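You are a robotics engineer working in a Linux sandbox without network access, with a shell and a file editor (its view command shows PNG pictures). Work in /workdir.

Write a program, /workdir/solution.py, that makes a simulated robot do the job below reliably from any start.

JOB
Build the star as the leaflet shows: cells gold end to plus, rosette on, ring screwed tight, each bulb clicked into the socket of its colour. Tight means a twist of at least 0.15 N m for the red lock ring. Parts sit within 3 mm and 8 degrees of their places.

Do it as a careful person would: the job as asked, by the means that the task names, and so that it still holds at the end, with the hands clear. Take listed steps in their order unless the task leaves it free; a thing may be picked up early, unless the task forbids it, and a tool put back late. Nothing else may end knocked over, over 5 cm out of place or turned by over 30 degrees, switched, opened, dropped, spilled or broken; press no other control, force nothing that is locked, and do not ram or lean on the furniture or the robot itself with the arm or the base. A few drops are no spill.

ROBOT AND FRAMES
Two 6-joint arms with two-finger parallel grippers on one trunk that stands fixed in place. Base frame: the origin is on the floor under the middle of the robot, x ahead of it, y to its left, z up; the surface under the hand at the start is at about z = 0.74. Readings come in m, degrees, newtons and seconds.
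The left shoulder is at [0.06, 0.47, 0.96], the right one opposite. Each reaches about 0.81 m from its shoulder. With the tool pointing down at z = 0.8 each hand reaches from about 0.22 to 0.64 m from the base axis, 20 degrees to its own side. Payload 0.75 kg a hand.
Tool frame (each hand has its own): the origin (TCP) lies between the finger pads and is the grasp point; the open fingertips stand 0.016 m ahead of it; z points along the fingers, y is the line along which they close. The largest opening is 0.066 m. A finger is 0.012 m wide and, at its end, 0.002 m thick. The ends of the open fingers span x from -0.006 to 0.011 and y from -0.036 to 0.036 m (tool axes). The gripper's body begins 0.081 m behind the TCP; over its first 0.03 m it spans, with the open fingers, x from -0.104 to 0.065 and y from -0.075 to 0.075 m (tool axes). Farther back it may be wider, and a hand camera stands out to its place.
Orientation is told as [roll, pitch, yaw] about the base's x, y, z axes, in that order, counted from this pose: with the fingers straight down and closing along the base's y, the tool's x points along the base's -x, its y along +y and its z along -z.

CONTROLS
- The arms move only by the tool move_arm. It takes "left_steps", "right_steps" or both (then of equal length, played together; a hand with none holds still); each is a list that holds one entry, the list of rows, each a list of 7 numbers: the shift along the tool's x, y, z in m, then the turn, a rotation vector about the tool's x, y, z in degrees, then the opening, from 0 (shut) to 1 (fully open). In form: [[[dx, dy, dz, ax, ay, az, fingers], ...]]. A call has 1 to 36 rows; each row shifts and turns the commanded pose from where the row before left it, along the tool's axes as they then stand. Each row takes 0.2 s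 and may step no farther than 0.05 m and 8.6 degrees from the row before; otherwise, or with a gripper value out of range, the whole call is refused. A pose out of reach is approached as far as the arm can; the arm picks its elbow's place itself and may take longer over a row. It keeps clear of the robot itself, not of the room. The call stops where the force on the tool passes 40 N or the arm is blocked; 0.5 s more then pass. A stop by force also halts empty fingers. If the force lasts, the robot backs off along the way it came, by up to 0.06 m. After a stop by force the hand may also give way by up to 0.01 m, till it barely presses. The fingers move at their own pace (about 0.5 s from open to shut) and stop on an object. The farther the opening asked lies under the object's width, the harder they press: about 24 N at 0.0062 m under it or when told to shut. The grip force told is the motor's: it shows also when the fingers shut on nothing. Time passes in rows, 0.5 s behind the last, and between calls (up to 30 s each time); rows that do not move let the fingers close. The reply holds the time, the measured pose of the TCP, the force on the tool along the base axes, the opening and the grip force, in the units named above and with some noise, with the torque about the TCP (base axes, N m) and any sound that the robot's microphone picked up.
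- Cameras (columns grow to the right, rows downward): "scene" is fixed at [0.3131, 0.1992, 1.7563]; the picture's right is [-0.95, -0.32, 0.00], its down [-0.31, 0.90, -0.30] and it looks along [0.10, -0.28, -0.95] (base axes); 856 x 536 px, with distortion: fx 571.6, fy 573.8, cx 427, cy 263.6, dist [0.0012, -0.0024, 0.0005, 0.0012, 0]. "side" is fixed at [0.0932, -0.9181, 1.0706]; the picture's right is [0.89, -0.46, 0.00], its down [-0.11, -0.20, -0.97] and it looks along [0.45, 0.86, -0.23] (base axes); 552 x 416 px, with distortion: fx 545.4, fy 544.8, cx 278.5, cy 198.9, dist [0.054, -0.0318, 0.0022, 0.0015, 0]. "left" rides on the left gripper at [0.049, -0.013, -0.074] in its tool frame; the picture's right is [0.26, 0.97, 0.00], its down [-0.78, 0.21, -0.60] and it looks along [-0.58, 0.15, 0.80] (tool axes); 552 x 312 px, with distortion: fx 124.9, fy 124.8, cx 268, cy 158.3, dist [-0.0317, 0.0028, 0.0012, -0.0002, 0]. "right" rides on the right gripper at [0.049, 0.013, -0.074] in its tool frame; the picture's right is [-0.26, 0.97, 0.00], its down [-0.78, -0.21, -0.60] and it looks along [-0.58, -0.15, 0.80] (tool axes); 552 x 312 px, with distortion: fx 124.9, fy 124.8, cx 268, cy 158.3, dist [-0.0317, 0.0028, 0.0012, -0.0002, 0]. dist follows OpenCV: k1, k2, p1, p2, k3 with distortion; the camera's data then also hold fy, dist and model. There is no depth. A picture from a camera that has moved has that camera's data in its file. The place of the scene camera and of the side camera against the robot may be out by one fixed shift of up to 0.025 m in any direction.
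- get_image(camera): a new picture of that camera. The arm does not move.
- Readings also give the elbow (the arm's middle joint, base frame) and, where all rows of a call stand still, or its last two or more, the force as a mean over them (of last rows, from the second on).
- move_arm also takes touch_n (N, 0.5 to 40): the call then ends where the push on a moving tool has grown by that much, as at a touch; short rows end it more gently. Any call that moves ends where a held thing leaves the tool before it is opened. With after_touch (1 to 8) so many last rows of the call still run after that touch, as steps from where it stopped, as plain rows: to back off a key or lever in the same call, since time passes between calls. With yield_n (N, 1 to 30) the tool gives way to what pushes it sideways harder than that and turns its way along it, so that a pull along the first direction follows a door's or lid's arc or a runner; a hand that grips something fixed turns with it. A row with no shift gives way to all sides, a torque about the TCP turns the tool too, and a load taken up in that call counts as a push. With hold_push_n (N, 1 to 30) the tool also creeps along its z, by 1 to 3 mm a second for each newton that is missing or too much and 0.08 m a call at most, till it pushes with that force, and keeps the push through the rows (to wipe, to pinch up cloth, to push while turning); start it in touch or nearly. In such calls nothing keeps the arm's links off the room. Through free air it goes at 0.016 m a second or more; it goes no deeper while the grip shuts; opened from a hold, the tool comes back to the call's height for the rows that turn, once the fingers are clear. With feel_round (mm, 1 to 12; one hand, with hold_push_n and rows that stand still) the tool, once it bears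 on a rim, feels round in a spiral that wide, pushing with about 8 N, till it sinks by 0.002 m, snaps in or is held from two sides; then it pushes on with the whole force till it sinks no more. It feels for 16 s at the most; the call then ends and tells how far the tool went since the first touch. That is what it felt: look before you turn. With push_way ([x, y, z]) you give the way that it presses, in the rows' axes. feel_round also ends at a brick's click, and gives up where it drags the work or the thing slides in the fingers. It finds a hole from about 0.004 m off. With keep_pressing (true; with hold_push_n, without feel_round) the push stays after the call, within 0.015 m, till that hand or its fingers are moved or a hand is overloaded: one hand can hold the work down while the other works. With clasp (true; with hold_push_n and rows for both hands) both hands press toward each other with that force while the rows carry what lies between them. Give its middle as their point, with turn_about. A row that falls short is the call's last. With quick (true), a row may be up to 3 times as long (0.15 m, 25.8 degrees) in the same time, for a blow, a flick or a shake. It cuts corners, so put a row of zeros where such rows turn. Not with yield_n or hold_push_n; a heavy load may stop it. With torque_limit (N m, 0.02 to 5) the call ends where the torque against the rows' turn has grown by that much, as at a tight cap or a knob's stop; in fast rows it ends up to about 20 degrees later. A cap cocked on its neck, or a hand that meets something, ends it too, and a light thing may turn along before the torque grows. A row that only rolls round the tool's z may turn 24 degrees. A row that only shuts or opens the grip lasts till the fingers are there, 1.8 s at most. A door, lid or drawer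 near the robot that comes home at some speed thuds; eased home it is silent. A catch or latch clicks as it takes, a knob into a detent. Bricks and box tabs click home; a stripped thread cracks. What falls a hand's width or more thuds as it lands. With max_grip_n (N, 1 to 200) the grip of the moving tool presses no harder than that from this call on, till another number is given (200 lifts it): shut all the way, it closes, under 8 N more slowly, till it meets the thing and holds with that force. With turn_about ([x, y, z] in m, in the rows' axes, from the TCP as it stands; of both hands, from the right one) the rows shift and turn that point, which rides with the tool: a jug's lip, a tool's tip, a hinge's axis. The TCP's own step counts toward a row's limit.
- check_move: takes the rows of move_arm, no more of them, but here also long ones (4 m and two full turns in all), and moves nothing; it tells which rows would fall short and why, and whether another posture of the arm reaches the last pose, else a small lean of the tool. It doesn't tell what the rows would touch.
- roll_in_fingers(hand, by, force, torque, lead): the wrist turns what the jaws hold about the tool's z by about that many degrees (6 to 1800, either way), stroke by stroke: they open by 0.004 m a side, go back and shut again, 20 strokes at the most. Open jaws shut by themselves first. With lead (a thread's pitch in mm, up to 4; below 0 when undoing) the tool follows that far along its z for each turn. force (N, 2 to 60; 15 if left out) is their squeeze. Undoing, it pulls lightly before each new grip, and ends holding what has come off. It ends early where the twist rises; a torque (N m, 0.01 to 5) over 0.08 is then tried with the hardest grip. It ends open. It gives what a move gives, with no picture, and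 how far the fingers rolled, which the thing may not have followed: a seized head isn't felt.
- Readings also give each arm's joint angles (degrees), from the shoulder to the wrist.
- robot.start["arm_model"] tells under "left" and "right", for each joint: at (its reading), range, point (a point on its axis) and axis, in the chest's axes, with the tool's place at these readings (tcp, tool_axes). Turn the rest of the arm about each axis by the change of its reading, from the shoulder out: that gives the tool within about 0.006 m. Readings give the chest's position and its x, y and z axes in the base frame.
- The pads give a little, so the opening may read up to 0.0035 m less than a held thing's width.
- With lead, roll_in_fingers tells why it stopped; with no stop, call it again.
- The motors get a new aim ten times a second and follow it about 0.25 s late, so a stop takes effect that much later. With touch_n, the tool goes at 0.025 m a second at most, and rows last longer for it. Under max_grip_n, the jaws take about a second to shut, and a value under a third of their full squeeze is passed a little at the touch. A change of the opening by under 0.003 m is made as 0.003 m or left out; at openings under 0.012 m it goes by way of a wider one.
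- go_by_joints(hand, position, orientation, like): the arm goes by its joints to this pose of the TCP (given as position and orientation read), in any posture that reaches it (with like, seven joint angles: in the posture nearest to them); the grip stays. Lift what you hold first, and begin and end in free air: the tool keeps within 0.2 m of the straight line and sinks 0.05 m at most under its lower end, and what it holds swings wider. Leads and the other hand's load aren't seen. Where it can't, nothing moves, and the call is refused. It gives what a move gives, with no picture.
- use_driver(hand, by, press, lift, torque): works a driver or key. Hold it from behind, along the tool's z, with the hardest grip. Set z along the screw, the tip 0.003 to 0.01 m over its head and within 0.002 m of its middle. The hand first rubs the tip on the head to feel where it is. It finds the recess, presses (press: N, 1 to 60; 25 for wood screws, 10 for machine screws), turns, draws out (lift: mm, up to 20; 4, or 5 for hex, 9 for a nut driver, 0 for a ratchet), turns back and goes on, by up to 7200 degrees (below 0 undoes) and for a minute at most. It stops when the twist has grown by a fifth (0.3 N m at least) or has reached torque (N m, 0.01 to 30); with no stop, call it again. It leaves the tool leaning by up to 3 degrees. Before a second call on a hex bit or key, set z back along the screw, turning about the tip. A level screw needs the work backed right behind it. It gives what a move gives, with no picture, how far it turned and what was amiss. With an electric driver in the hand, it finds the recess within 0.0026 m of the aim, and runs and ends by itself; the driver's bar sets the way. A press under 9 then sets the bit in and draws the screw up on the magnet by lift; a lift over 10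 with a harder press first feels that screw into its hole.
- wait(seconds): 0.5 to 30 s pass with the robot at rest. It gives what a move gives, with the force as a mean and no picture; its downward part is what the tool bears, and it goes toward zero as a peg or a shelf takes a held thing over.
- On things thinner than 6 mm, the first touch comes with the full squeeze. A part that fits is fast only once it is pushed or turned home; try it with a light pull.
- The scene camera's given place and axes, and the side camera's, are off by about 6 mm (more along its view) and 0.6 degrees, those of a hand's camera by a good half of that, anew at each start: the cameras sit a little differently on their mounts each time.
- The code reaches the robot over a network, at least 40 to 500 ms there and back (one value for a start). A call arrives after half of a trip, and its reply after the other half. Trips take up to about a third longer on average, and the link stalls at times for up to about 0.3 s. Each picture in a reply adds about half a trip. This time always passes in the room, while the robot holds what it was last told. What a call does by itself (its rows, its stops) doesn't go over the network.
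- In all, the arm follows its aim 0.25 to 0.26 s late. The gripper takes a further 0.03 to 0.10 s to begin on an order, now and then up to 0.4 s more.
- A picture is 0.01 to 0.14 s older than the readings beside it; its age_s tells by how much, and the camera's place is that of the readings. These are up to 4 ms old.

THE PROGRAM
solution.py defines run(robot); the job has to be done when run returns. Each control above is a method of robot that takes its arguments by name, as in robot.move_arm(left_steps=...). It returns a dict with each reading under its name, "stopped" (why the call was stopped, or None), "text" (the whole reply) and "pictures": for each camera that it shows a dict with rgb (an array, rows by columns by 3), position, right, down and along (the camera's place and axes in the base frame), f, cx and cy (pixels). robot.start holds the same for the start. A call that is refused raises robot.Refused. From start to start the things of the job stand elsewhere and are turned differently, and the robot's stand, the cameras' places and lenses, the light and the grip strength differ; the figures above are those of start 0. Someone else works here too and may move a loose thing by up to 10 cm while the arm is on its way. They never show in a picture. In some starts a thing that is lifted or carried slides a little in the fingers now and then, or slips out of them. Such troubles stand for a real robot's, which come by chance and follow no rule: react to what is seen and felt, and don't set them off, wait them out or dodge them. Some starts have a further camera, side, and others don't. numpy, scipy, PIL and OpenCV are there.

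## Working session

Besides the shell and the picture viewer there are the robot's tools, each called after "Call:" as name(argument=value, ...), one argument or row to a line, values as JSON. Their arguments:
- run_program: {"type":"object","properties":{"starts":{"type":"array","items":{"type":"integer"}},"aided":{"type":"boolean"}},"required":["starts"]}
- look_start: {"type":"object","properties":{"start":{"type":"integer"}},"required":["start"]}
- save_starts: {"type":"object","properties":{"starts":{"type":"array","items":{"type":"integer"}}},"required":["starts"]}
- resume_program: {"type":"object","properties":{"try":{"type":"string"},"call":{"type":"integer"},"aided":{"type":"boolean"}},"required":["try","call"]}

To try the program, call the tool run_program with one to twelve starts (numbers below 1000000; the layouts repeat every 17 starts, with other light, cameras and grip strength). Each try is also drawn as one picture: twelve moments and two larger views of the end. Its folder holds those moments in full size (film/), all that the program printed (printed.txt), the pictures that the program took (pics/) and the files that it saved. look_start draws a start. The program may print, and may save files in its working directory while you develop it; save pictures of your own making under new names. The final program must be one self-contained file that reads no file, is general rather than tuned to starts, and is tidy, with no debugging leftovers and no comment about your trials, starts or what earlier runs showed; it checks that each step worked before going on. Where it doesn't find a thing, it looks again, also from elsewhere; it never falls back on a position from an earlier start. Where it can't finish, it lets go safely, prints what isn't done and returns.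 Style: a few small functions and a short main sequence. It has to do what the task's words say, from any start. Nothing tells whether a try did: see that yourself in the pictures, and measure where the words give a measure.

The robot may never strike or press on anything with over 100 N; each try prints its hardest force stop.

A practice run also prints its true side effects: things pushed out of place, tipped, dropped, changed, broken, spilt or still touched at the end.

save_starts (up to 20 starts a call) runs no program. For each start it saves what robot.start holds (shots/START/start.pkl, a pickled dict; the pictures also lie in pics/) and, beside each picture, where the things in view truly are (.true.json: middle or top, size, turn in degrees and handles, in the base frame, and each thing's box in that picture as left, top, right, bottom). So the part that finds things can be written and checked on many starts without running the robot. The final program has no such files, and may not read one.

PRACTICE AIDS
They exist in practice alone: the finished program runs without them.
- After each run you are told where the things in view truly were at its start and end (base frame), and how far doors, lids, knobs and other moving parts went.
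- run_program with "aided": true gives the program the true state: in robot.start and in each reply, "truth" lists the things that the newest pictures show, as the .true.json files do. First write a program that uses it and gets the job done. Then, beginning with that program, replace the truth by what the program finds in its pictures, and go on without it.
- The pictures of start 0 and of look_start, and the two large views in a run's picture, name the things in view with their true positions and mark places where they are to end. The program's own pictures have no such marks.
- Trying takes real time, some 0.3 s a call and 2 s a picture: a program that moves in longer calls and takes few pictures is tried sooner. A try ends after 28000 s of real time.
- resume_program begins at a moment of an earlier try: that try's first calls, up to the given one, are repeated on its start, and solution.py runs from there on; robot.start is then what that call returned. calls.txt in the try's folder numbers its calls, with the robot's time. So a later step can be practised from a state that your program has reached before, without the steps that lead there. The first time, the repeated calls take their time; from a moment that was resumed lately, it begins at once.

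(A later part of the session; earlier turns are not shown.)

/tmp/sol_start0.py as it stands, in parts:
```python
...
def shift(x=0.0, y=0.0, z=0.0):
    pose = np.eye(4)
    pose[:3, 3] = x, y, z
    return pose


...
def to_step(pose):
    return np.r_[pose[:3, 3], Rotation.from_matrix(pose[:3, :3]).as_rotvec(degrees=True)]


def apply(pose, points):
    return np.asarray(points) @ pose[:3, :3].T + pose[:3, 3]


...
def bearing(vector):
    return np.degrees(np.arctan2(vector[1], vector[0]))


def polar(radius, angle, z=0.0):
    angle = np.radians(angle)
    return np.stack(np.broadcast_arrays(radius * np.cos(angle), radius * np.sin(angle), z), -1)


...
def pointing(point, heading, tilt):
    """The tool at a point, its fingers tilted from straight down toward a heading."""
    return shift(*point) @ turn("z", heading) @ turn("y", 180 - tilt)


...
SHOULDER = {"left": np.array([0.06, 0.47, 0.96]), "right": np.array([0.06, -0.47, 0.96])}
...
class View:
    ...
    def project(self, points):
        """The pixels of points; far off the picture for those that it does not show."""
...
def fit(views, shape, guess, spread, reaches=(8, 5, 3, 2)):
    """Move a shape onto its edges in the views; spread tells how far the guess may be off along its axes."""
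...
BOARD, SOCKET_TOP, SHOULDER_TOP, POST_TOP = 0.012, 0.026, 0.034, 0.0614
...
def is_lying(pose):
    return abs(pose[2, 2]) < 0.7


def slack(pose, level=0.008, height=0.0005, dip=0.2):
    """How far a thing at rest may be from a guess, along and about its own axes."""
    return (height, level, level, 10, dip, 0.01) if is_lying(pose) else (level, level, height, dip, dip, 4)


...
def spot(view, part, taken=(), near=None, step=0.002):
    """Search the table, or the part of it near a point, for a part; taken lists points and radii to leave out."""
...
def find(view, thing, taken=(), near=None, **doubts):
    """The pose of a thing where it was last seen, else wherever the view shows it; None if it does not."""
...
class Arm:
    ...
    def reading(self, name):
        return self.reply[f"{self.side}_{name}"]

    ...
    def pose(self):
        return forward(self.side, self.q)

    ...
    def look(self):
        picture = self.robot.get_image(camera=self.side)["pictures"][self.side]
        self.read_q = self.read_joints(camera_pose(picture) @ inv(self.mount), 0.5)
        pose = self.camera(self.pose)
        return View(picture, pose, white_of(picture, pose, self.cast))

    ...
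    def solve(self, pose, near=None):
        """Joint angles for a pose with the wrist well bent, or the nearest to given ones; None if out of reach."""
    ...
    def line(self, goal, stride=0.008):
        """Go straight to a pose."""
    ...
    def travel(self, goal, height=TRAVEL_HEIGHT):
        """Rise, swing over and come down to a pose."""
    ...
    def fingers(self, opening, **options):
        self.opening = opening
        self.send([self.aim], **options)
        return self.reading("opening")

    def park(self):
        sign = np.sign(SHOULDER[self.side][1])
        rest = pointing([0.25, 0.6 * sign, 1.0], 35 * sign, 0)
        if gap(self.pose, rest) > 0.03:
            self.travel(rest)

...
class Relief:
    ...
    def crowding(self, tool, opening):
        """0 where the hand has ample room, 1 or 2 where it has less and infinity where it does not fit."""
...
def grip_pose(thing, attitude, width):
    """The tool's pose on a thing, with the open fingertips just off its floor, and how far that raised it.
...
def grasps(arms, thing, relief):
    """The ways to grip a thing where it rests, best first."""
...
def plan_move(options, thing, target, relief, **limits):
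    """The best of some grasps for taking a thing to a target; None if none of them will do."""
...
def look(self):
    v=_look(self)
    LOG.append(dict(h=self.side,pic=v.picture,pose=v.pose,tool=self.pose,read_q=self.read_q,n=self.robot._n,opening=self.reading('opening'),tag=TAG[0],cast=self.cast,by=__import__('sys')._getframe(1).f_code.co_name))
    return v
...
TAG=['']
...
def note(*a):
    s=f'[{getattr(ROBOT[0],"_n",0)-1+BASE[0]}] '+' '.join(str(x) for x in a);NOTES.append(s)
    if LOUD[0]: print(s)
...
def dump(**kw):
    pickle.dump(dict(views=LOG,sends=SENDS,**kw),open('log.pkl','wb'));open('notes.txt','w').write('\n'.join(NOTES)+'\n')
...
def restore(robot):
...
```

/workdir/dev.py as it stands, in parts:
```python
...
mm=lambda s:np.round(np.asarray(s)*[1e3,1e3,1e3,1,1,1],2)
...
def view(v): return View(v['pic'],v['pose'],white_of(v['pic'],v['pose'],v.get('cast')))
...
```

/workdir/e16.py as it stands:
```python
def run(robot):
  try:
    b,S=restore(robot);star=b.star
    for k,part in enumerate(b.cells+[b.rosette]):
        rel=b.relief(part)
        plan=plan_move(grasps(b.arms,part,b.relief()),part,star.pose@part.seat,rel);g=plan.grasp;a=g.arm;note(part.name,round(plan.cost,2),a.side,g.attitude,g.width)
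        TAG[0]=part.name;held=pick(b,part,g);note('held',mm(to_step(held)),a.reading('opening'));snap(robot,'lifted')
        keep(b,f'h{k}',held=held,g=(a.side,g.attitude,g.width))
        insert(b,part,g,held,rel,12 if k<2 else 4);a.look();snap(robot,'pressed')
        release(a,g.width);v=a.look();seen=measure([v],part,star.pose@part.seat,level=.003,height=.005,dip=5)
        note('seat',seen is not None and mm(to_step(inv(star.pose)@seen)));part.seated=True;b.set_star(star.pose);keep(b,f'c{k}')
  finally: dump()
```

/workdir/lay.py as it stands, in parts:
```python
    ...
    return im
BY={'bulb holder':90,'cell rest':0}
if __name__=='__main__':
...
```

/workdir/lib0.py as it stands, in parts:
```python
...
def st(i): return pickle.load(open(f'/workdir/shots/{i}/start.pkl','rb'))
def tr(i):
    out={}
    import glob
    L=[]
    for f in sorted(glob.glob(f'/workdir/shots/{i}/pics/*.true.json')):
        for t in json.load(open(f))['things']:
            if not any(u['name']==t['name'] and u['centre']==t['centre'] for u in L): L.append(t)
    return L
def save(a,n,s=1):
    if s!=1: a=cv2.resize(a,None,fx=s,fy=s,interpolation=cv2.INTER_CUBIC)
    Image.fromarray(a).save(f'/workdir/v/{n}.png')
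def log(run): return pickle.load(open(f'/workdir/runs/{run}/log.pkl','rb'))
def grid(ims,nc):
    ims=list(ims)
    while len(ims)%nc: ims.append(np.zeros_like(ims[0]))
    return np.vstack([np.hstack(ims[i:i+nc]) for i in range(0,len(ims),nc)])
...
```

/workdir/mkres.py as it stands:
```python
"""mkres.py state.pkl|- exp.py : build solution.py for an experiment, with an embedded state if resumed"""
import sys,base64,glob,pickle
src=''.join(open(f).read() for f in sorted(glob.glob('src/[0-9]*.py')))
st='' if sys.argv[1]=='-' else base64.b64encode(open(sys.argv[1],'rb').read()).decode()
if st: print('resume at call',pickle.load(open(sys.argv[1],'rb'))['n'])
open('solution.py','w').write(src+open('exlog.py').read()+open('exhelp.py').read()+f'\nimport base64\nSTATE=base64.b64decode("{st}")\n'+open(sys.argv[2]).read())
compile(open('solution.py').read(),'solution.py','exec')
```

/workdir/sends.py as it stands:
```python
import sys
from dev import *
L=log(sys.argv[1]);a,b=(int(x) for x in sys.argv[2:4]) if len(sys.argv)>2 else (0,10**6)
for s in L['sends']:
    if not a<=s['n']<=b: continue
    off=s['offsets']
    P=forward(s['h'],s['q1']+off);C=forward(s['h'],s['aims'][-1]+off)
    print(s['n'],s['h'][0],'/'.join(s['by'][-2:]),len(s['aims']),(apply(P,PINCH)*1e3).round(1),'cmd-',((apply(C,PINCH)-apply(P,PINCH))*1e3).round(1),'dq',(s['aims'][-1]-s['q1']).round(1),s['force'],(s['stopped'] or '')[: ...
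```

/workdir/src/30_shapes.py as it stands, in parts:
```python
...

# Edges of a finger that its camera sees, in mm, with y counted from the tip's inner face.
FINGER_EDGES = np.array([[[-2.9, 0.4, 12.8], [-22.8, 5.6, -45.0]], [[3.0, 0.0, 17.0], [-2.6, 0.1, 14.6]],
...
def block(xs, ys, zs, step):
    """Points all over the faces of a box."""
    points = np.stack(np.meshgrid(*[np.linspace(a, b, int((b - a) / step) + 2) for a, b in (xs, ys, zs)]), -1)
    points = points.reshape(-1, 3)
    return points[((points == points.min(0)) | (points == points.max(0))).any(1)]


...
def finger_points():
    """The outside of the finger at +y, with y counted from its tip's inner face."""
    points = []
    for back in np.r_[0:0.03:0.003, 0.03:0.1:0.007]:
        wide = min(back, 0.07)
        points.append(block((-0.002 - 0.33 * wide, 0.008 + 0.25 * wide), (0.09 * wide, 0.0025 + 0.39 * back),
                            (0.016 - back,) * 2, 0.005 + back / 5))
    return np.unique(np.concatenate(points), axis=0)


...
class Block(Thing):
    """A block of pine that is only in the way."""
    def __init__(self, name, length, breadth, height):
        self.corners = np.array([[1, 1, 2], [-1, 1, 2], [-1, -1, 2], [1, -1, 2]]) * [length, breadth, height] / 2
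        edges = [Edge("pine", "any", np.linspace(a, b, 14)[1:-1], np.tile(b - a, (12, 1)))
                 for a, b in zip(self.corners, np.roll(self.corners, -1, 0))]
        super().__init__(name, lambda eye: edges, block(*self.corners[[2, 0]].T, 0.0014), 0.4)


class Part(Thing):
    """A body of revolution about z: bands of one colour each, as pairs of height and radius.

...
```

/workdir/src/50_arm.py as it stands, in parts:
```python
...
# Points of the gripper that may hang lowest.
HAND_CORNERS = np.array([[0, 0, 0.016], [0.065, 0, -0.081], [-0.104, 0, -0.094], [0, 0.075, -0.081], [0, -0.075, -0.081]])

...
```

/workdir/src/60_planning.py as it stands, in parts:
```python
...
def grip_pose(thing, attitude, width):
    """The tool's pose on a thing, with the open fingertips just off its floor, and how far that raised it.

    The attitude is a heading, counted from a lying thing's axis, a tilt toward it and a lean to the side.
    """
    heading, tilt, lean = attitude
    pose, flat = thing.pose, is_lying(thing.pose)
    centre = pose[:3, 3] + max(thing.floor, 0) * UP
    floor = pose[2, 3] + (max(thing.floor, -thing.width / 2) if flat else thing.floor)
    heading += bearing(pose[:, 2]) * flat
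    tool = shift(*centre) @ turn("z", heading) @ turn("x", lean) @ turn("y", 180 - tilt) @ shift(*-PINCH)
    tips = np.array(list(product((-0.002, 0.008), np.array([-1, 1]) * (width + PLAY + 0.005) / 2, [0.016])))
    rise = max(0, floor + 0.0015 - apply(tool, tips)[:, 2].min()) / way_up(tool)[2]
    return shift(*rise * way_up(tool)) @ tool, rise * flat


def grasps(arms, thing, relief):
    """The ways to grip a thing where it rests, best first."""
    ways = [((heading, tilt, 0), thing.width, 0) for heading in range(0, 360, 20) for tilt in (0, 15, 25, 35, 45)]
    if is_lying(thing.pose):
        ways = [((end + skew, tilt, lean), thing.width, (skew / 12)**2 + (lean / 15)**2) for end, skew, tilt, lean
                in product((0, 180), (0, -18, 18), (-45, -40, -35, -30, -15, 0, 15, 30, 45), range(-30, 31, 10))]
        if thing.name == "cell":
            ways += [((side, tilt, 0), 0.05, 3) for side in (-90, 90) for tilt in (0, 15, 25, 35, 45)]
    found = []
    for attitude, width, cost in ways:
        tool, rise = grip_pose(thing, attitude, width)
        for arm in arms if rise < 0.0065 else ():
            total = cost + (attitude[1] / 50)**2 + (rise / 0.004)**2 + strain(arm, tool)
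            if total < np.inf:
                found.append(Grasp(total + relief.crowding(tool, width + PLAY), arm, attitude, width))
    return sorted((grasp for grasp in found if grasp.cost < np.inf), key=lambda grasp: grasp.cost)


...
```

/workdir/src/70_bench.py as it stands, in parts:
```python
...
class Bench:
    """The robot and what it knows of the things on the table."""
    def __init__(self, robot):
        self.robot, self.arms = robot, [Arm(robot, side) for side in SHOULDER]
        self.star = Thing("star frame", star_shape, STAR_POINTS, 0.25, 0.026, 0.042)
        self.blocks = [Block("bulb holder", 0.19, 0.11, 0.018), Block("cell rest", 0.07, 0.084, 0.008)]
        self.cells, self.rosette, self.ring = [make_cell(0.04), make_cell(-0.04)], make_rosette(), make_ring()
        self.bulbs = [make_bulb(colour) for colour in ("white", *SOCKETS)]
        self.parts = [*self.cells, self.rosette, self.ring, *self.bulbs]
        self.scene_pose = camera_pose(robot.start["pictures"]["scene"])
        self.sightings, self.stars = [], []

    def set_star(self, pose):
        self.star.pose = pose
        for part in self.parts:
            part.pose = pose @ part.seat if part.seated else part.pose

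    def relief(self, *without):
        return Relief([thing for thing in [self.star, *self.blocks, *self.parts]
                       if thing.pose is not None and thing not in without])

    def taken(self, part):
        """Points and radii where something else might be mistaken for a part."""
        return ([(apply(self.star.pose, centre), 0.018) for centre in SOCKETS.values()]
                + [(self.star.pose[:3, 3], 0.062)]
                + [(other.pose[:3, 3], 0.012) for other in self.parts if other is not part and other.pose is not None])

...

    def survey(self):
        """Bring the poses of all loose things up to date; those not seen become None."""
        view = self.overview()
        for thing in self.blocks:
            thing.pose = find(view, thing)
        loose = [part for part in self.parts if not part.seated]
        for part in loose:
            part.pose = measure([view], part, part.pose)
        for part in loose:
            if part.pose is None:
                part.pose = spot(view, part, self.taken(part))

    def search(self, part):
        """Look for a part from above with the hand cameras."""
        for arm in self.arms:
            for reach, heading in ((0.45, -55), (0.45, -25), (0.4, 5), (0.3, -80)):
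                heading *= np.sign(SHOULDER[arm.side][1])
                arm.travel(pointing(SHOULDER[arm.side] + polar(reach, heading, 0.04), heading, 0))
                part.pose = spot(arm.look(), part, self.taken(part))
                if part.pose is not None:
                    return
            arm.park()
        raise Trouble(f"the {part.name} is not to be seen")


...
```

View /workdir/v/lay.png

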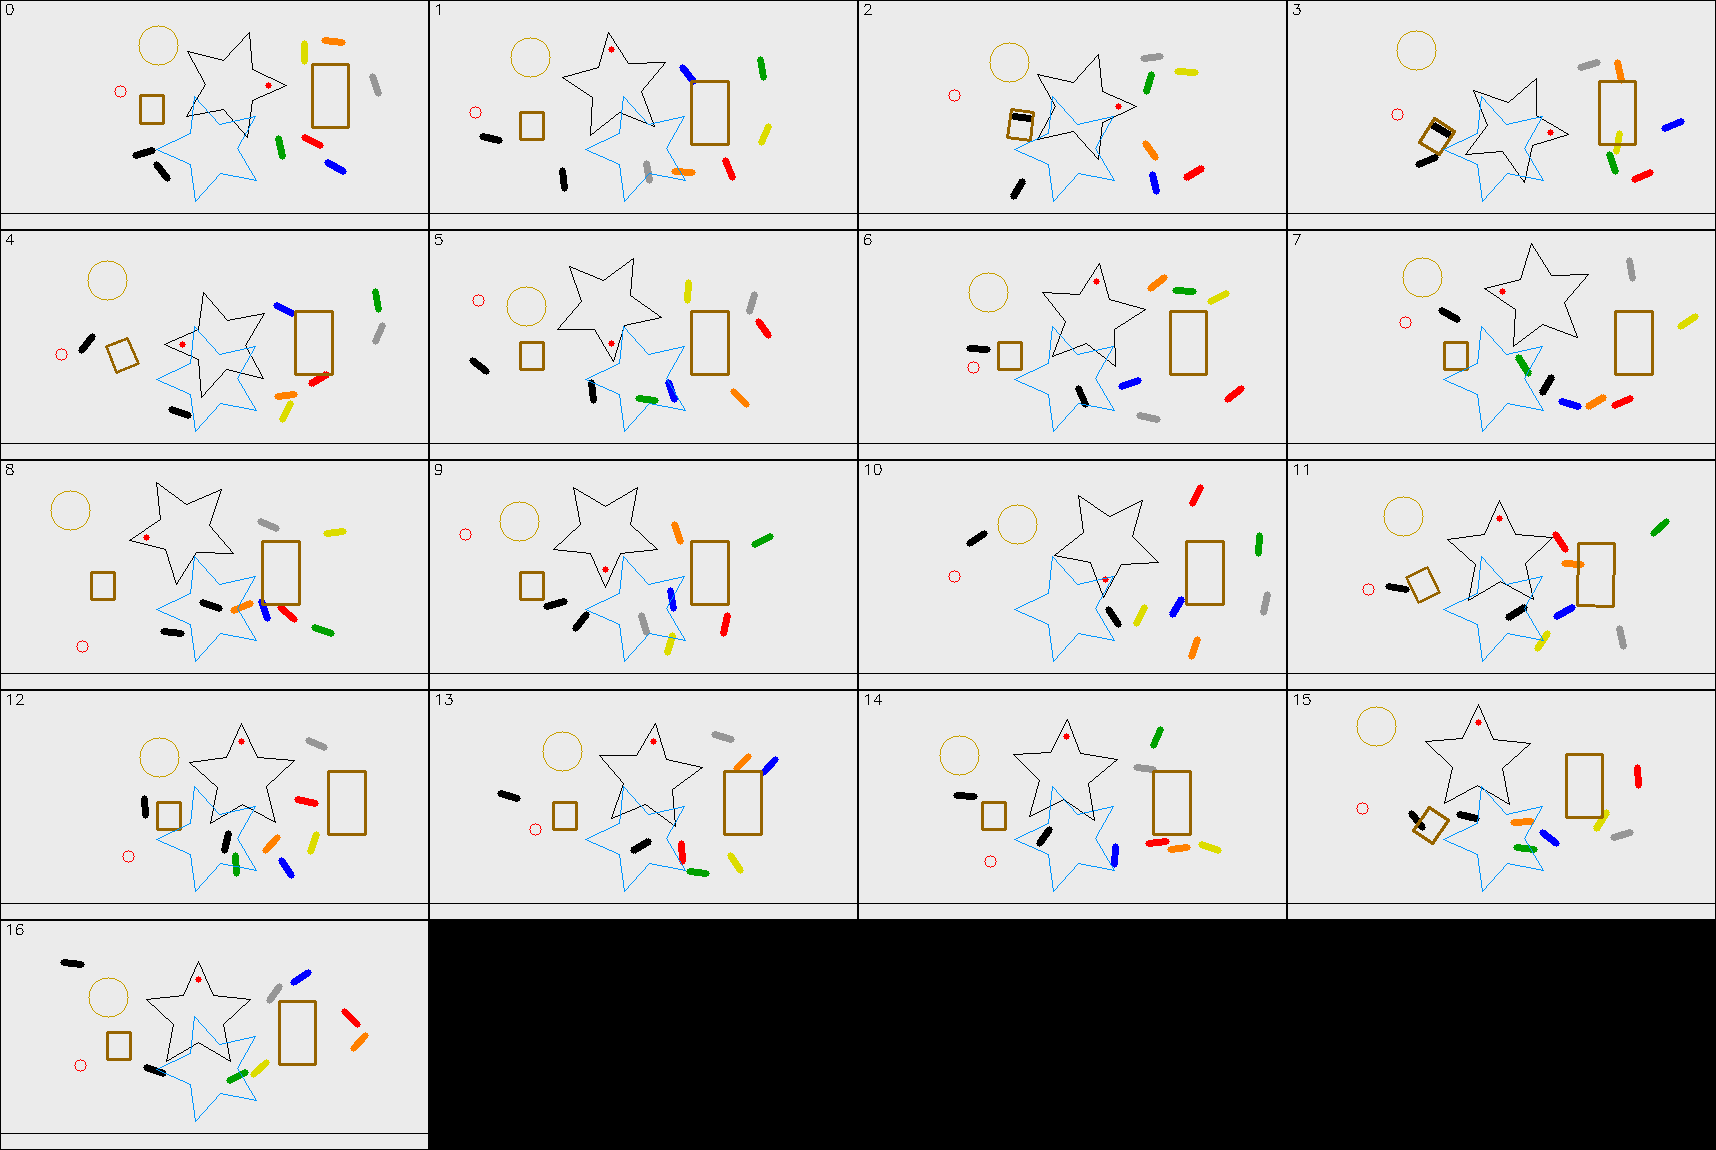

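```bash
cd /workdir && sed -i "s/BY={'bulb holder':90/BY={'bulb holder':0/" lay.py && python mkres.py runs/023_start3/s2.pkl e16.py
```

```text
resume at call 113
```

Call:
resume_program(
  try="023_start3",
  call=113,
  aided=true,
)

```text
start 3: the program crashed; ended at 216 s after 0 calls; force stops 0; side effects: none; picture: runs/025_start3/film.png
truly, at the start (base frame, m): star frame middle [0.461, -0.05, 0.771], turned 173.0 degrees; gold rosette middle [0.699, 0.26, 0.746], turned 61.0 degrees; green bulb middle [0.358, -0.336, 0.751], turned 20.0 degrees; white bulb middle [0.655, -0.263, 0.751], turned -73.0 degrees; red bulb middle [0.318, -0.426, 0.751], turned -65.0 degrees; orange bulb middle [0.635, -0.356, 0.751], turned -164.0 degrees; blue bulb middle [0.472, -0.518, 0.751], turned 113.0 degrees; yellow bulb middle [0.419, -0.352, 0.751], turned 169.0 degrees; penlight cell middle [0.363, 0.227, 0.747], turned 113.0 degrees; penlight cell middle [0.457, 0.185, 0.753], turned -122.0 degrees; red lock ring middle [0.504, 0.316, 0.746], turned 176.0 degrees; bulb holder middle [0.51, -0.35, 0.749], turned -90.0 degrees; cell rest middle [0.437, 0.197, 0.744], turned -122.0 degrees
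truly, at the end (base frame, m): star frame middle [0.394, -0.004, 0.771], turned 144.0 degrees; gold rosette middle [0.699, 0.26, 0.746], turned 61.0 degrees; green bulb middle [0.358, -0.336, 0.751], turned 20.0 degrees; white bulb middle [0.655, -0.263, 0.751], turned -73.0 degrees; red bulb middle [0.318, -0.426, 0.751], turned -65.0 degrees; orange bulb middle [0.635, -0.356, 0.751], turned -164.0 degrees; blue bulb middle [0.472, -0.518, 0.751], turned 113.0 degrees; yellow bulb middle [0.419, -0.352, 0.751], turned 169.0 degrees; penlight cell middle [0.363, 0.227, 0.747], turned 113.0 degrees; penlight cell middle [0.457, 0.185, 0.753], turned -122.0 degrees; red lock ring middle [0.504, 0.316, 0.746], turned 176.0 degrees; bulb holder middle [0.51, -0.35, 0.749], turned -90.0 degrees
Traceback (most recent call last):
  File "solution.py", line 1157, in run
    plan=plan_move(grasps(b.arms,part,b.relief()),part,star.pose@part.seat,rel);g=plan.grasp;a=g.arm;note(part.name,round(plan.cost,2),a.side,g.attitude,g.width)
                                                                                  ^^^^^^^^^^
AttributeError: 'NoneType' object has no attribute 'grasp'
```

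```bash
cd /workdir && cat >> dev.py <<'E'
def offline(path):
    """a Bench from a kept state, without a robot"""
    S=pickle.load(open(path,'rb'));s=st(0)
    class R: start=s
    b=Bench(R)
    for a,d in zip(b.arms,S['arms']): a.__dict__.update(d)
    for t,d in zip([b.star,*b.blocks,*b.parts],S['things']): t.__dict__.update(d)
    b.scene_pose=S['scene_pose'];return b
E
cat > t.py <<'E'
from dev import *
import time
b=offline('runs/023_start3/s2.pkl');star=b.star
for part in b.cells:
    print(mm(to_step(part.pose)),mm(to_step(star.pose@part.seat)),bearing(star.pose[:,0]))
    t=time.time();G=grasps(b.arms,part,b.relief());print(len(G),[(round(g.cost,1),g.arm.side[0],g.attitude,g.width) for g in G[:6]],time.time()-t)
    print(plan_move(G,part,star.pose@part.seat,b.relief(part)))
    rel=b.relief(part);T=star.pose@part.seat
    import copy;p=copy.copy(part);p.pose=T
    for lean in (-20,-15,-10,0,10,15,20):
        print(lean,[rel.crowding(grip_pose(p,(0,tilt,lean),.014)[0],.02) for tilt in(-45,-30,-15,0,15,30,45)])
E
python t.py
```

```text
[455.9  187.87 746.96  91.9   51.24 -91.92] [ 377.25  -25.17  759.95 -106.87   34.37  106.88] 144.3497559073389
0 [] 0.10304093360900879
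None
-20 [inf, inf, 0, 0, 0, 0, 1]
-15 [inf, 1, 0, 0, 0, 0, 1]
-10 [inf, 1, 1, 1, 0, 0, 1]
0 [inf, inf, inf, inf, inf, inf, inf]
10 [inf, inf, inf, inf, inf, inf, inf]
15 [inf, inf, inf, inf, inf, inf, inf]
20 [inf, inf, inf, inf, inf, inf, inf]
[359.89 228.41 746.97 -83.23  59.05  83.24] [ 423.87   39.83  759.94 -106.87   34.37  106.88] 144.3497559073389
40 [(np.float64(2.0), 'l', (180, 0, 0), 0.014), (np.float64(2.2), 'l', (0, 0, 0), 0.014), (np.float64(2.7), 'l', (180, -15, 0), 0.014), (np.float64(3.2), 'l', (180, -30, 0), 0.014), (np.float64(3.3), 'l', (180, -35, 0), 0.014), (np.float64(3.4), 'l', (180, 15, 0), 0.014)] 0.10441756248474121
Plan(cost=np.float64(2.78053033207224), grasp=Grasp(cost=np.float64(2.0000000000000018), arm=<dev.Arm object at 0x7ff38f22b770>, attitude=(180, 0, 0), width=0.014), target=array([[-0.  , -0.58, -0.81,  0.42],
       [-0.  , -0.81,  0.58,  0.04],
       [-1.  ,  0.  ,  0.  ,  0.76],
       [ 0.  ,  0.  ,  0.  ,  1.  ]]))
-20 [inf, inf, inf, inf, inf, inf, inf]
-15 [inf, inf, inf, inf, inf, inf, inf]
-10 [inf, inf, inf, inf, inf, inf, inf]
0 [inf, inf, inf, inf, inf, inf, inf]
10 [1, 0, 1, 0, 0, 0, 1]
15 [1, 0, 0, 0, 0, 0, 1]
20 [1, 0, 0, 0, 0, 0, 1]
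```

```bash
cd /workdir && cat > t.py <<'E'
from dev import *
for i in range(34):
    for t in tr(i):
        if ('cell' in t['name'] and t['name']!='cell rest' and (t['centre'][2]>.748 or t['tilt']!=90)) or (t['name'].endswith('bulb') and (abs(t['centre'][2]-.751)>.0015 or abs(t['tilt']-95)>2)): print(i,t['name'],t['centre'],t['yaw'],t['tilt'])
L=log('023_start3');print([(k,v['h'],v['tag']) for k,v in enumerate(L['views'])])
ims=[]
for k in (3,4,5,6,7,8):
    v=L['views'][k]
    if 'pose' in v:
        V=view(v);u=V.project(np.array([.437,.197,.746]));print(k,u)
        if 40<u[0]<510 and 30<u[1]<280: ims.append(V.picture['rgb'][int(u[1])-30:int(u[1])+30,int(u[0])-40:int(u[0])+40])
save(np.hstack(ims),'t',5)
E
python t.py
```

```text
0 penlight cell [0.332, 0.161, 0.747] 37.0 0
0 penlight cell [0.388, 0.214, 0.747] 108.0 0
1 penlight cell [0.307, 0.244, 0.747] -173.0 0
1 penlight cell [0.431, 0.463, 0.747] 76.0 0
2 penlight cell [0.28, 0.167, 0.747] -33.0 0
2 penlight cell [0.496, 0.155, 0.753] -98.0 4
3 penlight cell [0.363, 0.227, 0.747] 113.0 18
3 penlight cell [0.457, 0.185, 0.753] -122.0 4
4 yellow bulb [0.302, -0.217, 0.751] 154.0 90
4 penlight cell [0.299, 0.107, 0.747] -111.0 0
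4 penlight cell [0.508, 0.388, 0.747] 143.0 140
5 penlight cell [0.361, 0.156, 0.747] -175.0 0
5 penlight cell [0.44, 0.499, 0.747] 53.0 0
6 penlight cell [0.348, -0.028, 0.747] 24.0 0
6 penlight cell [0.491, 0.287, 0.747] 86.0 0
7 penlight cell [0.382, -0.137, 0.747] -32.0 0
7 penlight cell [0.594, 0.159, 0.747] 60.0 0
8 penlight cell [0.411, 0.011, 0.747] -110.0 0
8 penlight cell [0.329, 0.129, 0.747] -94.0 0
9 penlight cell [0.363, 0.19, 0.747] -39.0 0
9 penlight cell [0.415, 0.268, 0.747] -76.0 0
10 penlight cell [0.375, -0.123, 0.747] 34.0 0
10 penlight cell [0.614, 0.29, 0.747] -56.0 0
11 orange bulb [0.536, -0.215, 0.777] -91.0 0
11 penlight cell [0.39, -0.044, 0.747] 122.0 0
11 penlight cell [0.464, 0.316, 0.747] 81.0 140
12 penlight cell [0.391, -0.034, 0.747] -13.0 0
12 penlight cell [0.497, 0.212, 0.747] 4.0 0
13 penlight cell [0.38, 0.008, 0.747] -59.0 0
13 penlight cell [0.53, 0.41, 0.747] 75.0 0
14 penlight cell [0.407, 0.087, 0.747] 144.0 0
14 penlight cell [0.529, 0.325, 0.747] 87.0 0
15 penlight cell [0.469, 0.103, 0.747] -102.0 0
15 penlight cell [0.457, 0.258, 0.753] 40.0 15
16 penlight cell [0.396, 0.182, 0.747] 71.0 0
16 penlight cell [0.719, 0.431, 0.747] -97.0 0
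17 penlight cell [0.332, 0.161, 0.747] 37.0 0
17 penlight cell [0.388, 0.214, 0.747] 108.0 0
18 penlight cell [0.307, 0.244, 0.747] -173.0 0
18 penlight cell [0.431, 0.463, 0.747] 76.0 0
19 penlight cell [0.28, 0.167, 0.747] -33.0 0
19 penlight cell [0.496, 0.155, 0.753] -98.0 4
20 penlight cell [0.363, 0.227, 0.747] 113.0 18
20 penlight cell [0.457, 0.185, 0.753] -122.0 4
21 yellow bulb [0.302, -0.217, 0.751] 154.0 90
21 penlight cell [0.299, 0.107, 0.747] -111.0 0
21 penlight cell [0.508, 0.388, 0.747] 143.0 140
22 penlight cell [0.361, 0.156, 0.747] -175.0 0
22 penlight cell [0.44, 0.499, 0.747] 53.0 0
23 penlight cell [0.348, -0.028, 0.747] 24.0 0
23 penlight cell [0.491, 0.287, 0.747] 86.0 0
24 penlight cell [0.382, -0.137, 0.747] -32.0 0
24 penlight cell [0.594, 0.159, 0.747] 60.0 0
25 penlight cell [0.411, 0.011, 0.747] -110.0 0
25 penlight cell [0.329, 0.129, 0.747] -94.0 0
26 penlight cell [0.363, 0.19, 0.747] -39.0 0
26 penlight cell [0.415, 0.268, 0.747] -76.0 0
27 penlight cell [0.375, -0.123, 0.747] 34.0 0
27 penlight cell [0.614, 0.29, 0.747] -56.0 0
28 orange bulb [0.536, -0.215, 0.777] -91.0 0
28 penlight cell [0.39, -0.044, 0.747] 122.0 0
28 penlight cell [0.464, 0.315, 0.747] 81.0 140
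29 penlight cell [0.391, -0.034, 0.747] -13.0 0
29 penlight cell [0.497, 0.212, 0.747] 4.0 0
30 penlight cell [0.38, 0.008, 0.747] -59.0 0
30 penlight cell [0.53, 0.41, 0.747] 75.0 0
31 penlight cell [0.407, 0.087, 0.747] 144.0 0
31 penlight cell [0.529, 0.325, 0.747] 87.0 0
32 penlight cell [0.469, 0.103, 0.747] -102.0 0
32 penlight cell [0.457, 0.258, 0.753] 40.0 15
33 penlight cell [0.396, 0.182, 0.747] 71.0 0
33 penlight cell [0.719, 0.431, 0.747] -97.0 0
[(0, 'left', 'star'), (1, 'left', 'star'), (2, 'side', 'lifted'), (3, 'left', 'cal'), (4, 'left', 'cal'), (5, 'left', 'cal'), (6, 'left', 'cal'), (7, 'left', 'cal'), (8, 'left', 'cal'), (9, 'right', 'cal'), (10, 'right', 'cal'), (11, 'right', 'cal'), (12, 'right', 'cal'), (13, 'right', 'cal'), (14, 'right', 'cal')]
3 [ 518.6 -103.4]
4 [314.86 174.59]
5 [343.72  95.36]
6 [358.03  39.94]
7 [-10000. -10000.]
8 [ 101.8  -187.82]
```

```bash
cd /workdir && python - <<'E'
s=open('src/70_bench.py').read()
s=s.replace('Block("cell rest", 0.07, 0.084, 0.008)','Block("cell rest", 0.07, 0.084, 0.0065)')
s=s.replace('''    def survey(self):''','''    def locate(self, view, part):
        """Search a view for a part, which may also lie on a block."""
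        part.pose = spot(view, part, self.taken(part))
        for under in self.blocks:
            if part.pose is not None and is_lying(part.pose) and under.bears(part.pose):
                raised = shift(z=under.corners[0, 2]) @ part.pose
                part.pose = fit([view], part.shape, raised, slack(raised)).pose

    def survey(self):''')
s=s.replace('''            if part.pose is None:
                part.pose = spot(view, part, self.taken(part))
''','''            if part.pose is None:
                self.locate(view, part)
''')
s=s.replace("part.pose = spot(arm.look(), part, self.taken(part))","self.locate(arm.look(), part)")
open('src/70_bench.py','w').write(s)
s=open('src/30_shapes.py').read()
s=s.replace('''block(*self.corners[[2, 0]].T, 0.0014), 0.4)
''','''block(*self.corners[[2, 0]].T, 0.0014), 0.4)

    def bears(self, pose):
        return self.pose is not None and np.all(np.abs((inv(self.pose) @ pose)[:2, 3]) < self.corners[0, :2])
''')
open('src/30_shapes.py','w').write(s)
s=open('e16.py').read()
s=s.replace("star=b.star\n","star=b.star;b.cells[0].pose=shift(z=.0065)@b.cells[0].pose\n")
open('e16.py','w').write(s)
E
cat > t.py <<'E'
from dev import *
b=offline('runs/023_start3/s2.pkl');star=b.star;b.cells[0].pose=shift(z=.0065)@b.cells[0].pose
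for part in b.cells+[b.rosette,b.ring]:
    G=grasps(b.arms,part,b.relief());print(len(G),[(round(float(g.cost),1),g.arm.side[0],g.attitude,g.width) for g in G[:6]])
    p=plan_move(G,part,star.pose@part.seat,b.relief(part));print(p and (p.cost,p.grasp))
    part.seated=True;b.set_star(star.pose)
E
python t.py && python mkres.py runs/023_start3/s2.pkl e16.py
```

```text
36 [(2.0, 'l', (0, 0, 0), 0.014), (2.0, 'l', (180, 0, 0), 0.014), (2.7, 'l', (0, -15, 0), 0.014), (2.7, 'l', (0, 15, 0), 0.014), (2.7, 'l', (180, -15, 0), 0.014), (2.7, 'l', (180, 15, 0), 0.014)]
(np.float64(3.534300820927544), Grasp(cost=np.float64(2.6659675429497227), arm=<dev.Arm object at 0x7f7e1b683770>, attitude=(0, -15, 0), width=0.014))
40 [(2.0, 'l', (180, 0, 0), 0.014), (2.2, 'l', (0, 0, 0), 0.014), (2.7, 'l', (180, -15, 0), 0.014), (3.2, 'l', (180, -30, 0), 0.014), (3.3, 'l', (180, -35, 0), 0.014), (3.4, 'l', (180, 15, 0), 0.014)]
(np.float64(2.78053033207224), Grasp(cost=np.float64(2.0000000000000018), arm=<dev.Arm object at 0x7f7e1b683770>, attitude=(180, 0, 0), width=0.014))
8 [(2.0, 'l', (0, 35, 0), 0.0446), (2.0, 'l', (340, 35, 0), 0.0446), (2.1, 'l', (320, 35, 0), 0.0446), (2.5, 'l', (320, 45, 0), 0.0446), (2.9, 'l', (0, 45, 0), 0.0446), (2.9, 'l', (340, 25, 0), 0.0446)]
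(np.float64(2.485294111339146), Grasp(cost=np.float64(1.997776655913171), arm=<dev.Arm object at 0x7f7e1b683770>, attitude=(0, 35, 0), width=0.0446))
74 [(1.0, 'l', (0, 0, 0), 0.0404), (1.0, 'l', (20, 0, 0), 0.0404), (1.0, 'l', (40, 0, 0), 0.0404), (1.0, 'l', (60, 0, 0), 0.0404), (1.0, 'l', (80, 0, 0), 0.0404), (1.0, 'l', (100, 0, 0), 0.0404)]
(np.float64(1.0593341020306917), Grasp(cost=np.float64(1.0), arm=<dev.Arm object at 0x7f7e1b683770>, attitude=(0, 0, 0), width=0.0404))
resume at call 113
```

Call:
resume_program(
  try="023_start3",
  call=113,
  aided=true,
)

```text
start 3: the program crashed; ended at 232 s after 9 calls; force stops 0; side effects: star rest is still touched; picture: runs/026_start3/film.png
truly, at the start (base frame, m): star frame middle [0.461, -0.05, 0.771], turned 173.0 degrees; gold rosette middle [0.699, 0.26, 0.746], turned 61.0 degrees; green bulb middle [0.358, -0.336, 0.751], turned 20.0 degrees; white bulb middle [0.655, -0.263, 0.751], turned -73.0 degrees; red bulb middle [0.318, -0.426, 0.751], turned -65.0 degrees; orange bulb middle [0.635, -0.356, 0.751], turned -164.0 degrees; blue bulb middle [0.472, -0.518, 0.751], turned 113.0 degrees; yellow bulb middle [0.419, -0.352, 0.751], turned 169.0 degrees; penlight cell middle [0.363, 0.227, 0.747], turned 113.0 degrees; penlight cell middle [0.457, 0.185, 0.753], turned -122.0 degrees; red lock ring middle [0.504, 0.316, 0.746], turned 176.0 degrees; bulb holder middle [0.51, -0.35, 0.749], turned -90.0 degrees; cell rest middle [0.437, 0.197, 0.744], turned -122.0 degrees
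truly, at the end (base frame, m): star frame middle [0.394, -0.004, 0.771], turned 144.0 degrees; gold rosette middle [0.699, 0.26, 0.746], turned 61.0 degrees; green bulb middle [0.358, -0.336, 0.751], turned 20.0 degrees; white bulb middle [0.655, -0.263, 0.751], turned -73.0 degrees; red bulb middle [0.318, -0.426, 0.751], turned -65.0 degrees; orange bulb middle [0.635, -0.356, 0.751], turned -164.0 degrees; blue bulb middle [0.472, -0.518, 0.751], turned 113.0 degrees; yellow bulb middle [0.419, -0.352, 0.751], turned 169.0 degrees; penlight cell middle [0.363, 0.227, 0.747], turned 113.0 degrees; penlight cell middle [0.458, 0.184, 0.753], turned -122.0 degrees; red lock ring middle [0.504, 0.316, 0.746], turned 176.0 degrees; cell rest middle [0.438, 0.197, 0.744], turned -122.0 degrees; bulb holder middle [0.51, -0.35, 0.749], turned -90.0 degrees
[113] cell 3.53 left (0, -15, 0) 0.014
[121] down cell [ 1.9 -1.4  1.9  0.9 -0.1  0. ] [-0.5  0.4  0.4]
Traceback (most recent call last):
  File "solution.py", line 1169, in run
    TAG[0]=part.name;held=pick(b,part,g);note('held',mm(to_step(held)),a.reading('opening'));snap(robot,'lifted')
                          ~~~~^^^^^^^^^^
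  File "solution.py", line 1056, in pick
    raise Trouble(f"the fingers shut to {arm.reading('opening')} m on the {thing.name}")
<run_path>.Trouble: the fingers shut to 0.0168 m on the cell
```

```bash
cd /workdir && cat > e17.py <<'E'
def run(robot):
  try:
    b,S=restore(robot);star=b.star
    tips=np.array(list(product((-0.002,0.008),(-.012,.012),[0.016])))
    for a in b.arms:
      a.fingers(.02)
      spots=sorted([apply(star.pose,polar(.075,k,BOARD)) for k in (18,162,90,234,306)],key=lambda p:norm(p-SHOULDER[a.side]))
      p=spots[0];h=bearing(p-SHOULDER[a.side])
      for tilt in (0,30,-30):
        T=pointing(p,h,tilt)@shift(-.003,0,-.016);T=shift(z=p[2]-apply(T,tips)[:,2].min())@T
        if a.solve(shift(z=.04)@T) is None: continue
        a.travel(shift(z=.04)@T);v=a.look();P=find(v,star,level=.006,height=.003,dip=.5);out=[]
        for z in(.02,.008,.002,-.002,-.006,-.01):
            a.line(shift(z=z)@T,.003);out.append(round(apply(inv(P)@a.pose,tips)[:,2].min()*1e3-12,1))
        TAG[0]='touch';v=a.look();P2=find(v,star,level=.006,height=.003,dip=.5)
        note(a.side,tilt,round(P[2,3]*1e3,1),[float(o) for o in out],P2 is not None and round(apply(inv(P2)@a.pose,tips)[:,2].min()*1e3-12,1),a.reading('force'))
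        a.line(shift(z=.04)@T)
      a.park()
  finally: dump()
E
python mkres.py runs/023_start3/s2.pkl e17.py
```

```text
resume at call 113
```

Call:
resume_program(
  try="023_start3",
  call=113,
  aided=true,
)

```text
start 3: the program ran to its end; ended at 268 s after 28 calls; force stops 0; side effects: none; picture: runs/027_start3/film.png
truly, at the start (base frame, m): star frame middle [0.461, -0.05, 0.771], turned 173.0 degrees; gold rosette middle [0.699, 0.26, 0.746], turned 61.0 degrees; green bulb middle [0.358, -0.336, 0.751], turned 20.0 degrees; white bulb middle [0.655, -0.263, 0.751], turned -73.0 degrees; red bulb middle [0.318, -0.426, 0.751], turned -65.0 degrees; orange bulb middle [0.635, -0.356, 0.751], turned -164.0 degrees; blue bulb middle [0.472, -0.518, 0.751], turned 113.0 degrees; yellow bulb middle [0.419, -0.352, 0.751], turned 169.0 degrees; penlight cell middle [0.363, 0.227, 0.747], turned 113.0 degrees; penlight cell middle [0.457, 0.185, 0.753], turned -122.0 degrees; red lock ring middle [0.504, 0.316, 0.746], turned 176.0 degrees; bulb holder middle [0.51, -0.35, 0.749], turned -90.0 degrees; cell rest middle [0.437, 0.197, 0.744], turned -122.0 degrees
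truly, at the end (base frame, m): star frame middle [0.394, -0.004, 0.771], turned 144.0 degrees; gold rosette middle [0.699, 0.26, 0.746], turned 61.0 degrees; green bulb middle [0.358, -0.336, 0.751], turned 20.0 degrees; white bulb middle [0.655, -0.263, 0.751], turned -73.0 degrees; red bulb middle [0.318, -0.426, 0.751], turned -65.0 degrees; orange bulb middle [0.635, -0.356, 0.751], turned -164.0 degrees; blue bulb middle [0.472, -0.518, 0.751], turned 113.0 degrees; yellow bulb middle [0.419, -0.352, 0.751], turned 169.0 degrees; penlight cell middle [0.363, 0.227, 0.747], turned 113.0 degrees; penlight cell middle [0.457, 0.185, 0.753], turned -122.0 degrees; red lock ring middle [0.504, 0.316, 0.746], turned 176.0 degrees; bulb holder middle [0.51, -0.35, 0.749], turned -90.0 degrees
[124] left 0 739.7 [18.8, 6.2, 2.6, 2.4, 2.4, 1.9] False [-11.8, 18.4, 23.8]
[138] right 0 740.7 [16.9, 5.6, 1.4, 1.3, 1.3, 1.2] 1.0 [-2.7, -4.7, 23.6]
```

```bash
cd /workdir
python - <<'E'
s=open('src/30_shapes.py').read()
s=s.replace("(0.016 - back,) * 2","(FINGERTIP - back,) * 2").replace('''# Edges of a finger that''','''FINGERTIP = 0.018
# Edges of a finger that''')
open('src/30_shapes.py','w').write(s)
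s=open('src/50_arm.py').read()
s=s.replace("HAND_CORNERS = np.array([[0, 0, 0.016], [0.065, 0, -0.081], [-0.104, 0, -0.094], [0, 0.075, -0.081], [0, -0.075, -0.081]])","HAND_CORNERS = np.array([[0, 0, FINGERTIP], [0.065, 0, -0.081], [-0.104, 0, -0.094], [0, 0.075, -0.081],\n                         [0, -0.075, -0.081]])")
open('src/50_arm.py','w').write(s)
s=open('src/60_planning.py').read()
s=s.replace("/ 2, [0.016])))","/ 2, [FINGERTIP])))").replace("rise < 0.0065","rise < 0.0085").replace("(rise / 0.004)**2","(max(rise - 0.002, 0) / 0.004)**2")
open('src/60_planning.py','w').write(s)
E
python t.py && python mkres.py runs/023_start3/s2.pkl e16.py
```

```text
27 [(2.0, 'l', (0, 0, 0), 0.014), (2.0, 'l', (180, 0, 0), 0.014), (2.6, 'l', (0, -15, 0), 0.014), (2.6, 'l', (0, 15, 0), 0.014), (2.6, 'l', (180, -15, 0), 0.014), (2.6, 'l', (180, 15, 0), 0.014)]
(np.float64(3.4858583299776122), Grasp(cost=np.float64(2.6234819238173297), arm=<dev.Arm object at 0x7fbaff307770>, attitude=(0, -15, 0), width=0.014))
41 [(2.0, 'l', (180, 0, 0), 0.014), (2.2, 'l', (0, 0, 0), 0.014), (2.6, 'l', (180, -15, 0), 0.014), (3.0, 'l', (180, -30, 0), 0.014), (3.1, 'l', (180, -35, 0), 0.014), (3.2, 'l', (0, -40, 0), 0.014)]
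(np.float64(2.7724590446542066), Grasp(cost=np.float64(2.0000000000000027), arm=<dev.Arm object at 0x7fbaff307770>, attitude=(180, 0, 0), width=0.014))
9 [(2.0, 'l', (0, 35, 0), 0.0446), (2.0, 'l', (340, 35, 0), 0.0446), (2.1, 'l', (320, 35, 0), 0.0446), (2.5, 'l', (320, 45, 0), 0.0446), (2.8, 'l', (340, 25, 0), 0.0446), (2.9, 'l', (0, 45, 0), 0.0446)]
(np.float64(2.4521366629638646), Grasp(cost=np.float64(1.964619823067427), arm=<dev.Arm object at 0x7fbaff307770>, attitude=(0, 35, 0), width=0.0446))
74 [(1.0, 'l', (0, 0, 0), 0.0404), (1.0, 'l', (20, 0, 0), 0.0404), (1.0, 'l', (40, 0, 0), 0.0404), (1.0, 'l', (60, 0, 0), 0.0404), (1.0, 'l', (80, 0, 0), 0.0404), (1.0, 'l', (100, 0, 0), 0.0404)]
(np.float64(1.0508971536422946), Grasp(cost=np.float64(1.0), arm=<dev.Arm object at 0x7fbaff307770>, attitude=(0, 0, 0), width=0.0404))
resume at call 113
```

Call:
resume_program(
  try="023_start3",
  call=113,
  aided=true,
)

```text
start 3: the program crashed; ended at 302 s after 63 calls; force stops 0; side effects: star rosette is still touched; star rosette does not stay where it was left; picture: runs/028_start3/film.png
truly, at the start (base frame, m): star frame middle [0.461, -0.05, 0.771], turned 173.0 degrees; gold rosette middle [0.699, 0.26, 0.746], turned 61.0 degrees; green bulb middle [0.358, -0.336, 0.751], turned 20.0 degrees; white bulb middle [0.655, -0.263, 0.751], turned -73.0 degrees; red bulb middle [0.318, -0.426, 0.751], turned -65.0 degrees; orange bulb middle [0.635, -0.356, 0.751], turned -164.0 degrees; blue bulb middle [0.472, -0.518, 0.751], turned 113.0 degrees; yellow bulb middle [0.419, -0.352, 0.751], turned 169.0 degrees; penlight cell middle [0.363, 0.227, 0.747], turned 113.0 degrees; penlight cell middle [0.457, 0.185, 0.753], turned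 -122.0 degrees; red lock ring middle [0.504, 0.316, 0.746], turned 176.0 degrees; bulb holder middle [0.51, -0.35, 0.749], turned -90.0 degrees; cell rest middle [0.437, 0.197, 0.744], turned -122.0 degrees
truly, at the end (base frame, m): star frame middle [0.394, -0.004, 0.771], turned 144.0 degrees; gold rosette middle [0.403, 0.007, 0.831], turned -65.0 degrees; green bulb middle [0.358, -0.336, 0.751], turned 20.0 degrees; white bulb middle [0.655, -0.263, 0.751], turned -73.0 degrees; red bulb middle [0.318, -0.426, 0.751], turned -65.0 degrees; orange bulb middle [0.635, -0.356, 0.751], turned -164.0 degrees; blue bulb middle [0.472, -0.518, 0.751], turned 113.0 degrees; yellow bulb middle [0.419, -0.352, 0.751], turned 169.0 degrees; penlight cell middle [0.426, 0.039, 0.77], turned 146.0 degrees; penlight cell middle [0.385, -0.032, 0.771], turned 143.0 degrees; red lock ring middle [0.504, 0.316, 0.746], turned 176.0 degrees; cell rest middle [0.439, 0.196, 0.744], turned -123.0 degrees; bulb holder middle [0.51, -0.35, 0.749], turned -90.0 degrees; leaflet middle [0.851, -0.08, 0.873], turned -96.0 degrees
[113] cell 3.49 left (0, -15, 0) 0.014
[121] down cell [ 1.4 -0.9  2.   1.7  0.   0. ] [ 0.7 -0.4  1. ]
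[124] held [  -0.2   -0.1   15.8   -0.6 -105.5   -1.1] 0.0126
[125] kept h0
[128] hover cell [ 0.9 -0.9  0.5 -0.2  0.   0.1] [-0.7  0.  -0.3  0.2 -0.1 -0. ]
[131] settled [ 1.4 -3.4 16.6] [-0.3  0.3 -0.1]
[132] pressed [ 4.6 -6.  12.2] []
[137] seat [-6.3 41.1 20.3  0.9 96.5 -0.9]
[137] kept c0
[137] cell 2.73 left (180, 0, 0) 0.014
[145] down cell [ 0.1  1.4 -0.3 -5.9  0.  -0. ] [ 1.2 -0.4  0.7]
[148] held [   3.1   -0.5   15.6 -128.1   -0.3 -125.7] 0.0126
[149] kept h1
[152] hover cell [-0.6  0.8  0.2  0.2  0.2  0.1] [ 1.  -0.5 -0.6 -0.7  0.4 -0. ]
[155] settled [ 0.9 -1.1 16.1] [ 0.1 -0.3  0.1]
[156] pressed [ 0.9 -1.5  7.3] []
[161] seat False
[161] kept c1
[161] rosette 2.45 left (0, 35, 0) 0.0446
[169] down rosette [-0.8  0.3  0.9 -0.2 -0.4 -0. ] [ 0.2 -0.3 -0.3]
[172] held [  13.6   -0.3   21.7   -0.4 -146.6    0.5] 0.0427
[173] kept h2
Traceback (most recent call last):
  File "solution.py", line 1173, in run
    insert(b,part,g,held,rel,12 if k<2 else 4);a.look();snap(robot,'pressed')
    ~~~~~~^^^^^^^^^^^^^^^^^^^^^^^^^^^^^^^^^^^^
  File "solution.py", line 1099, in insert
    raise Trouble("the star frame is not where it was")
<run_path>.Trouble: the star frame is not where it was
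```

```bash
cd /workdir && python sends.py 028_start3 126 135; python sends.py 028_start3 152 158; cat > t.py <<'E'
from dev import *
L=log('028_start3');print([(k,v['h'],v['tag'],v.get('by')) for k,v in enumerate(L['views'])])
ims=[cv2.resize(v['pic']['rgb'][40:220,130:420],None,fx=2,fy=2,interpolation=cv2.INTER_CUBIC) for v in L['views'] if v['h']=='left' and v.get('by') in('insert','run')]
save(grid(ims,3),'t')
E
python t.py
```

```text
128 l line/follow 3 [376.  -24.3 791.6] cmd- [ 3.4 -2.7  7.6] dq [ 0.2 -0.5 -0.5  0.1 -0.  -0.1] [-7.5, 15.0, 2.7]  1.4
129 l line/follow 2 [376.3 -26.2 792.2] cmd- [ 2.9 -5.2  7.8] dq [-0.  -0.2 -1.1  0.1  0.1  0.2] [-7.9, 15.7, 2.8]  1.0
130 l line/follow 4 [378.1 -29.5 785.1] cmd- [ 3.9 -2.6  7.1] dq [ 0.1 -0.4 -0.6  0.3 -0.  -0.1] [-4.6, 9.1, 3.6]  1.4
131 l insert/press 3 [381.3 -32.  780.7] cmd- [ 0.8 -0.1 11.5] dq [ 0.  -0.9 -0.5 -0.2  1.4  0.6] [-3.5, 4.6, 9.9]  1.2
134 l release/fingers 1 [380.4 -30.3 773.1] cmd- [ 1.7 -1.7 19.2] dq [ 0.1 -1.6 -0.6 -0.3  1.6  0.6] [-0.3, 0.4, 3.7]  1.3
135 l line/follow 6 [375.7 -35.  791.4] cmd- [  3.2 -11.   50.5] dq [-0.2 -4.1 -1.7 -0.5  2.1  0.9] [1.0, 0.8, -8.0]  1.8
152 l line/follow 3 [425.   41.9 794.6] cmd- [ 2.  -0.4  3.7] dq [ 0.1 -0.6  0.4 -0.1 -0.6  0.1] [2.5, -2.3, 4.0]  1.4
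153 l line/follow 3 [423.8  42.4 787.9] cmd- [ 0.4 -2.9  4.7] dq [-0.2 -0.5  0.1 -0.  -0.4  0.2] [1.3, 0.1, 4.1]  1.2
154 l line/follow 2 [425.4  40.9 784.1] cmd- [ 3.7 -3.3  7.1] dq [-0.  -0.3 -0.8  0.1  0.1  0. ] [-8.0, 8.2, 3.0]  1.0
155 l insert/press 3 [425.3  40.5 775.3] cmd- [ 3.7 -2.9 15.9] dq [ 0.  -1.2 -0.8  0.2  1.  -0.1] [-8.0, 9.2, 10.5]  1.2
158 l release/fingers 1 [426.5  39.6 770.2] cmd- [ 2.6 -2.  21. ] dq [ 0.  -1.8 -0.8  0.3  1.8 -0.3] [-3.8, 2.8, 4.2]  1.3
[(0, 'left', 'cell', 'pick'), (1, 'left', 'cell', 'pick'), (2, 'side', 'lifted', None), (3, 'left', 'cell', 'insert'), (4, 'left', 'cell', 'run'), (5, 'side', 'pressed', None), (6, 'left', 'cell', 'run'), (7, 'left', 'cell', 'pick'), (8, 'left', 'cell', 'pick'), (9, 'side', 'lifted', None), (10, 'left', 'cell', 'insert'), (11, 'left', 'cell', 'run'), (12, 'side', 'pressed', None), (13, 'left', 'cell', 'run'), (14, 'left', 'rosette', 'pick'), (15, 'left', 'rosette', 'pick'), (16, 'side', 'lifted', None), (17, 'left', 'rosette', 'insert')]
```

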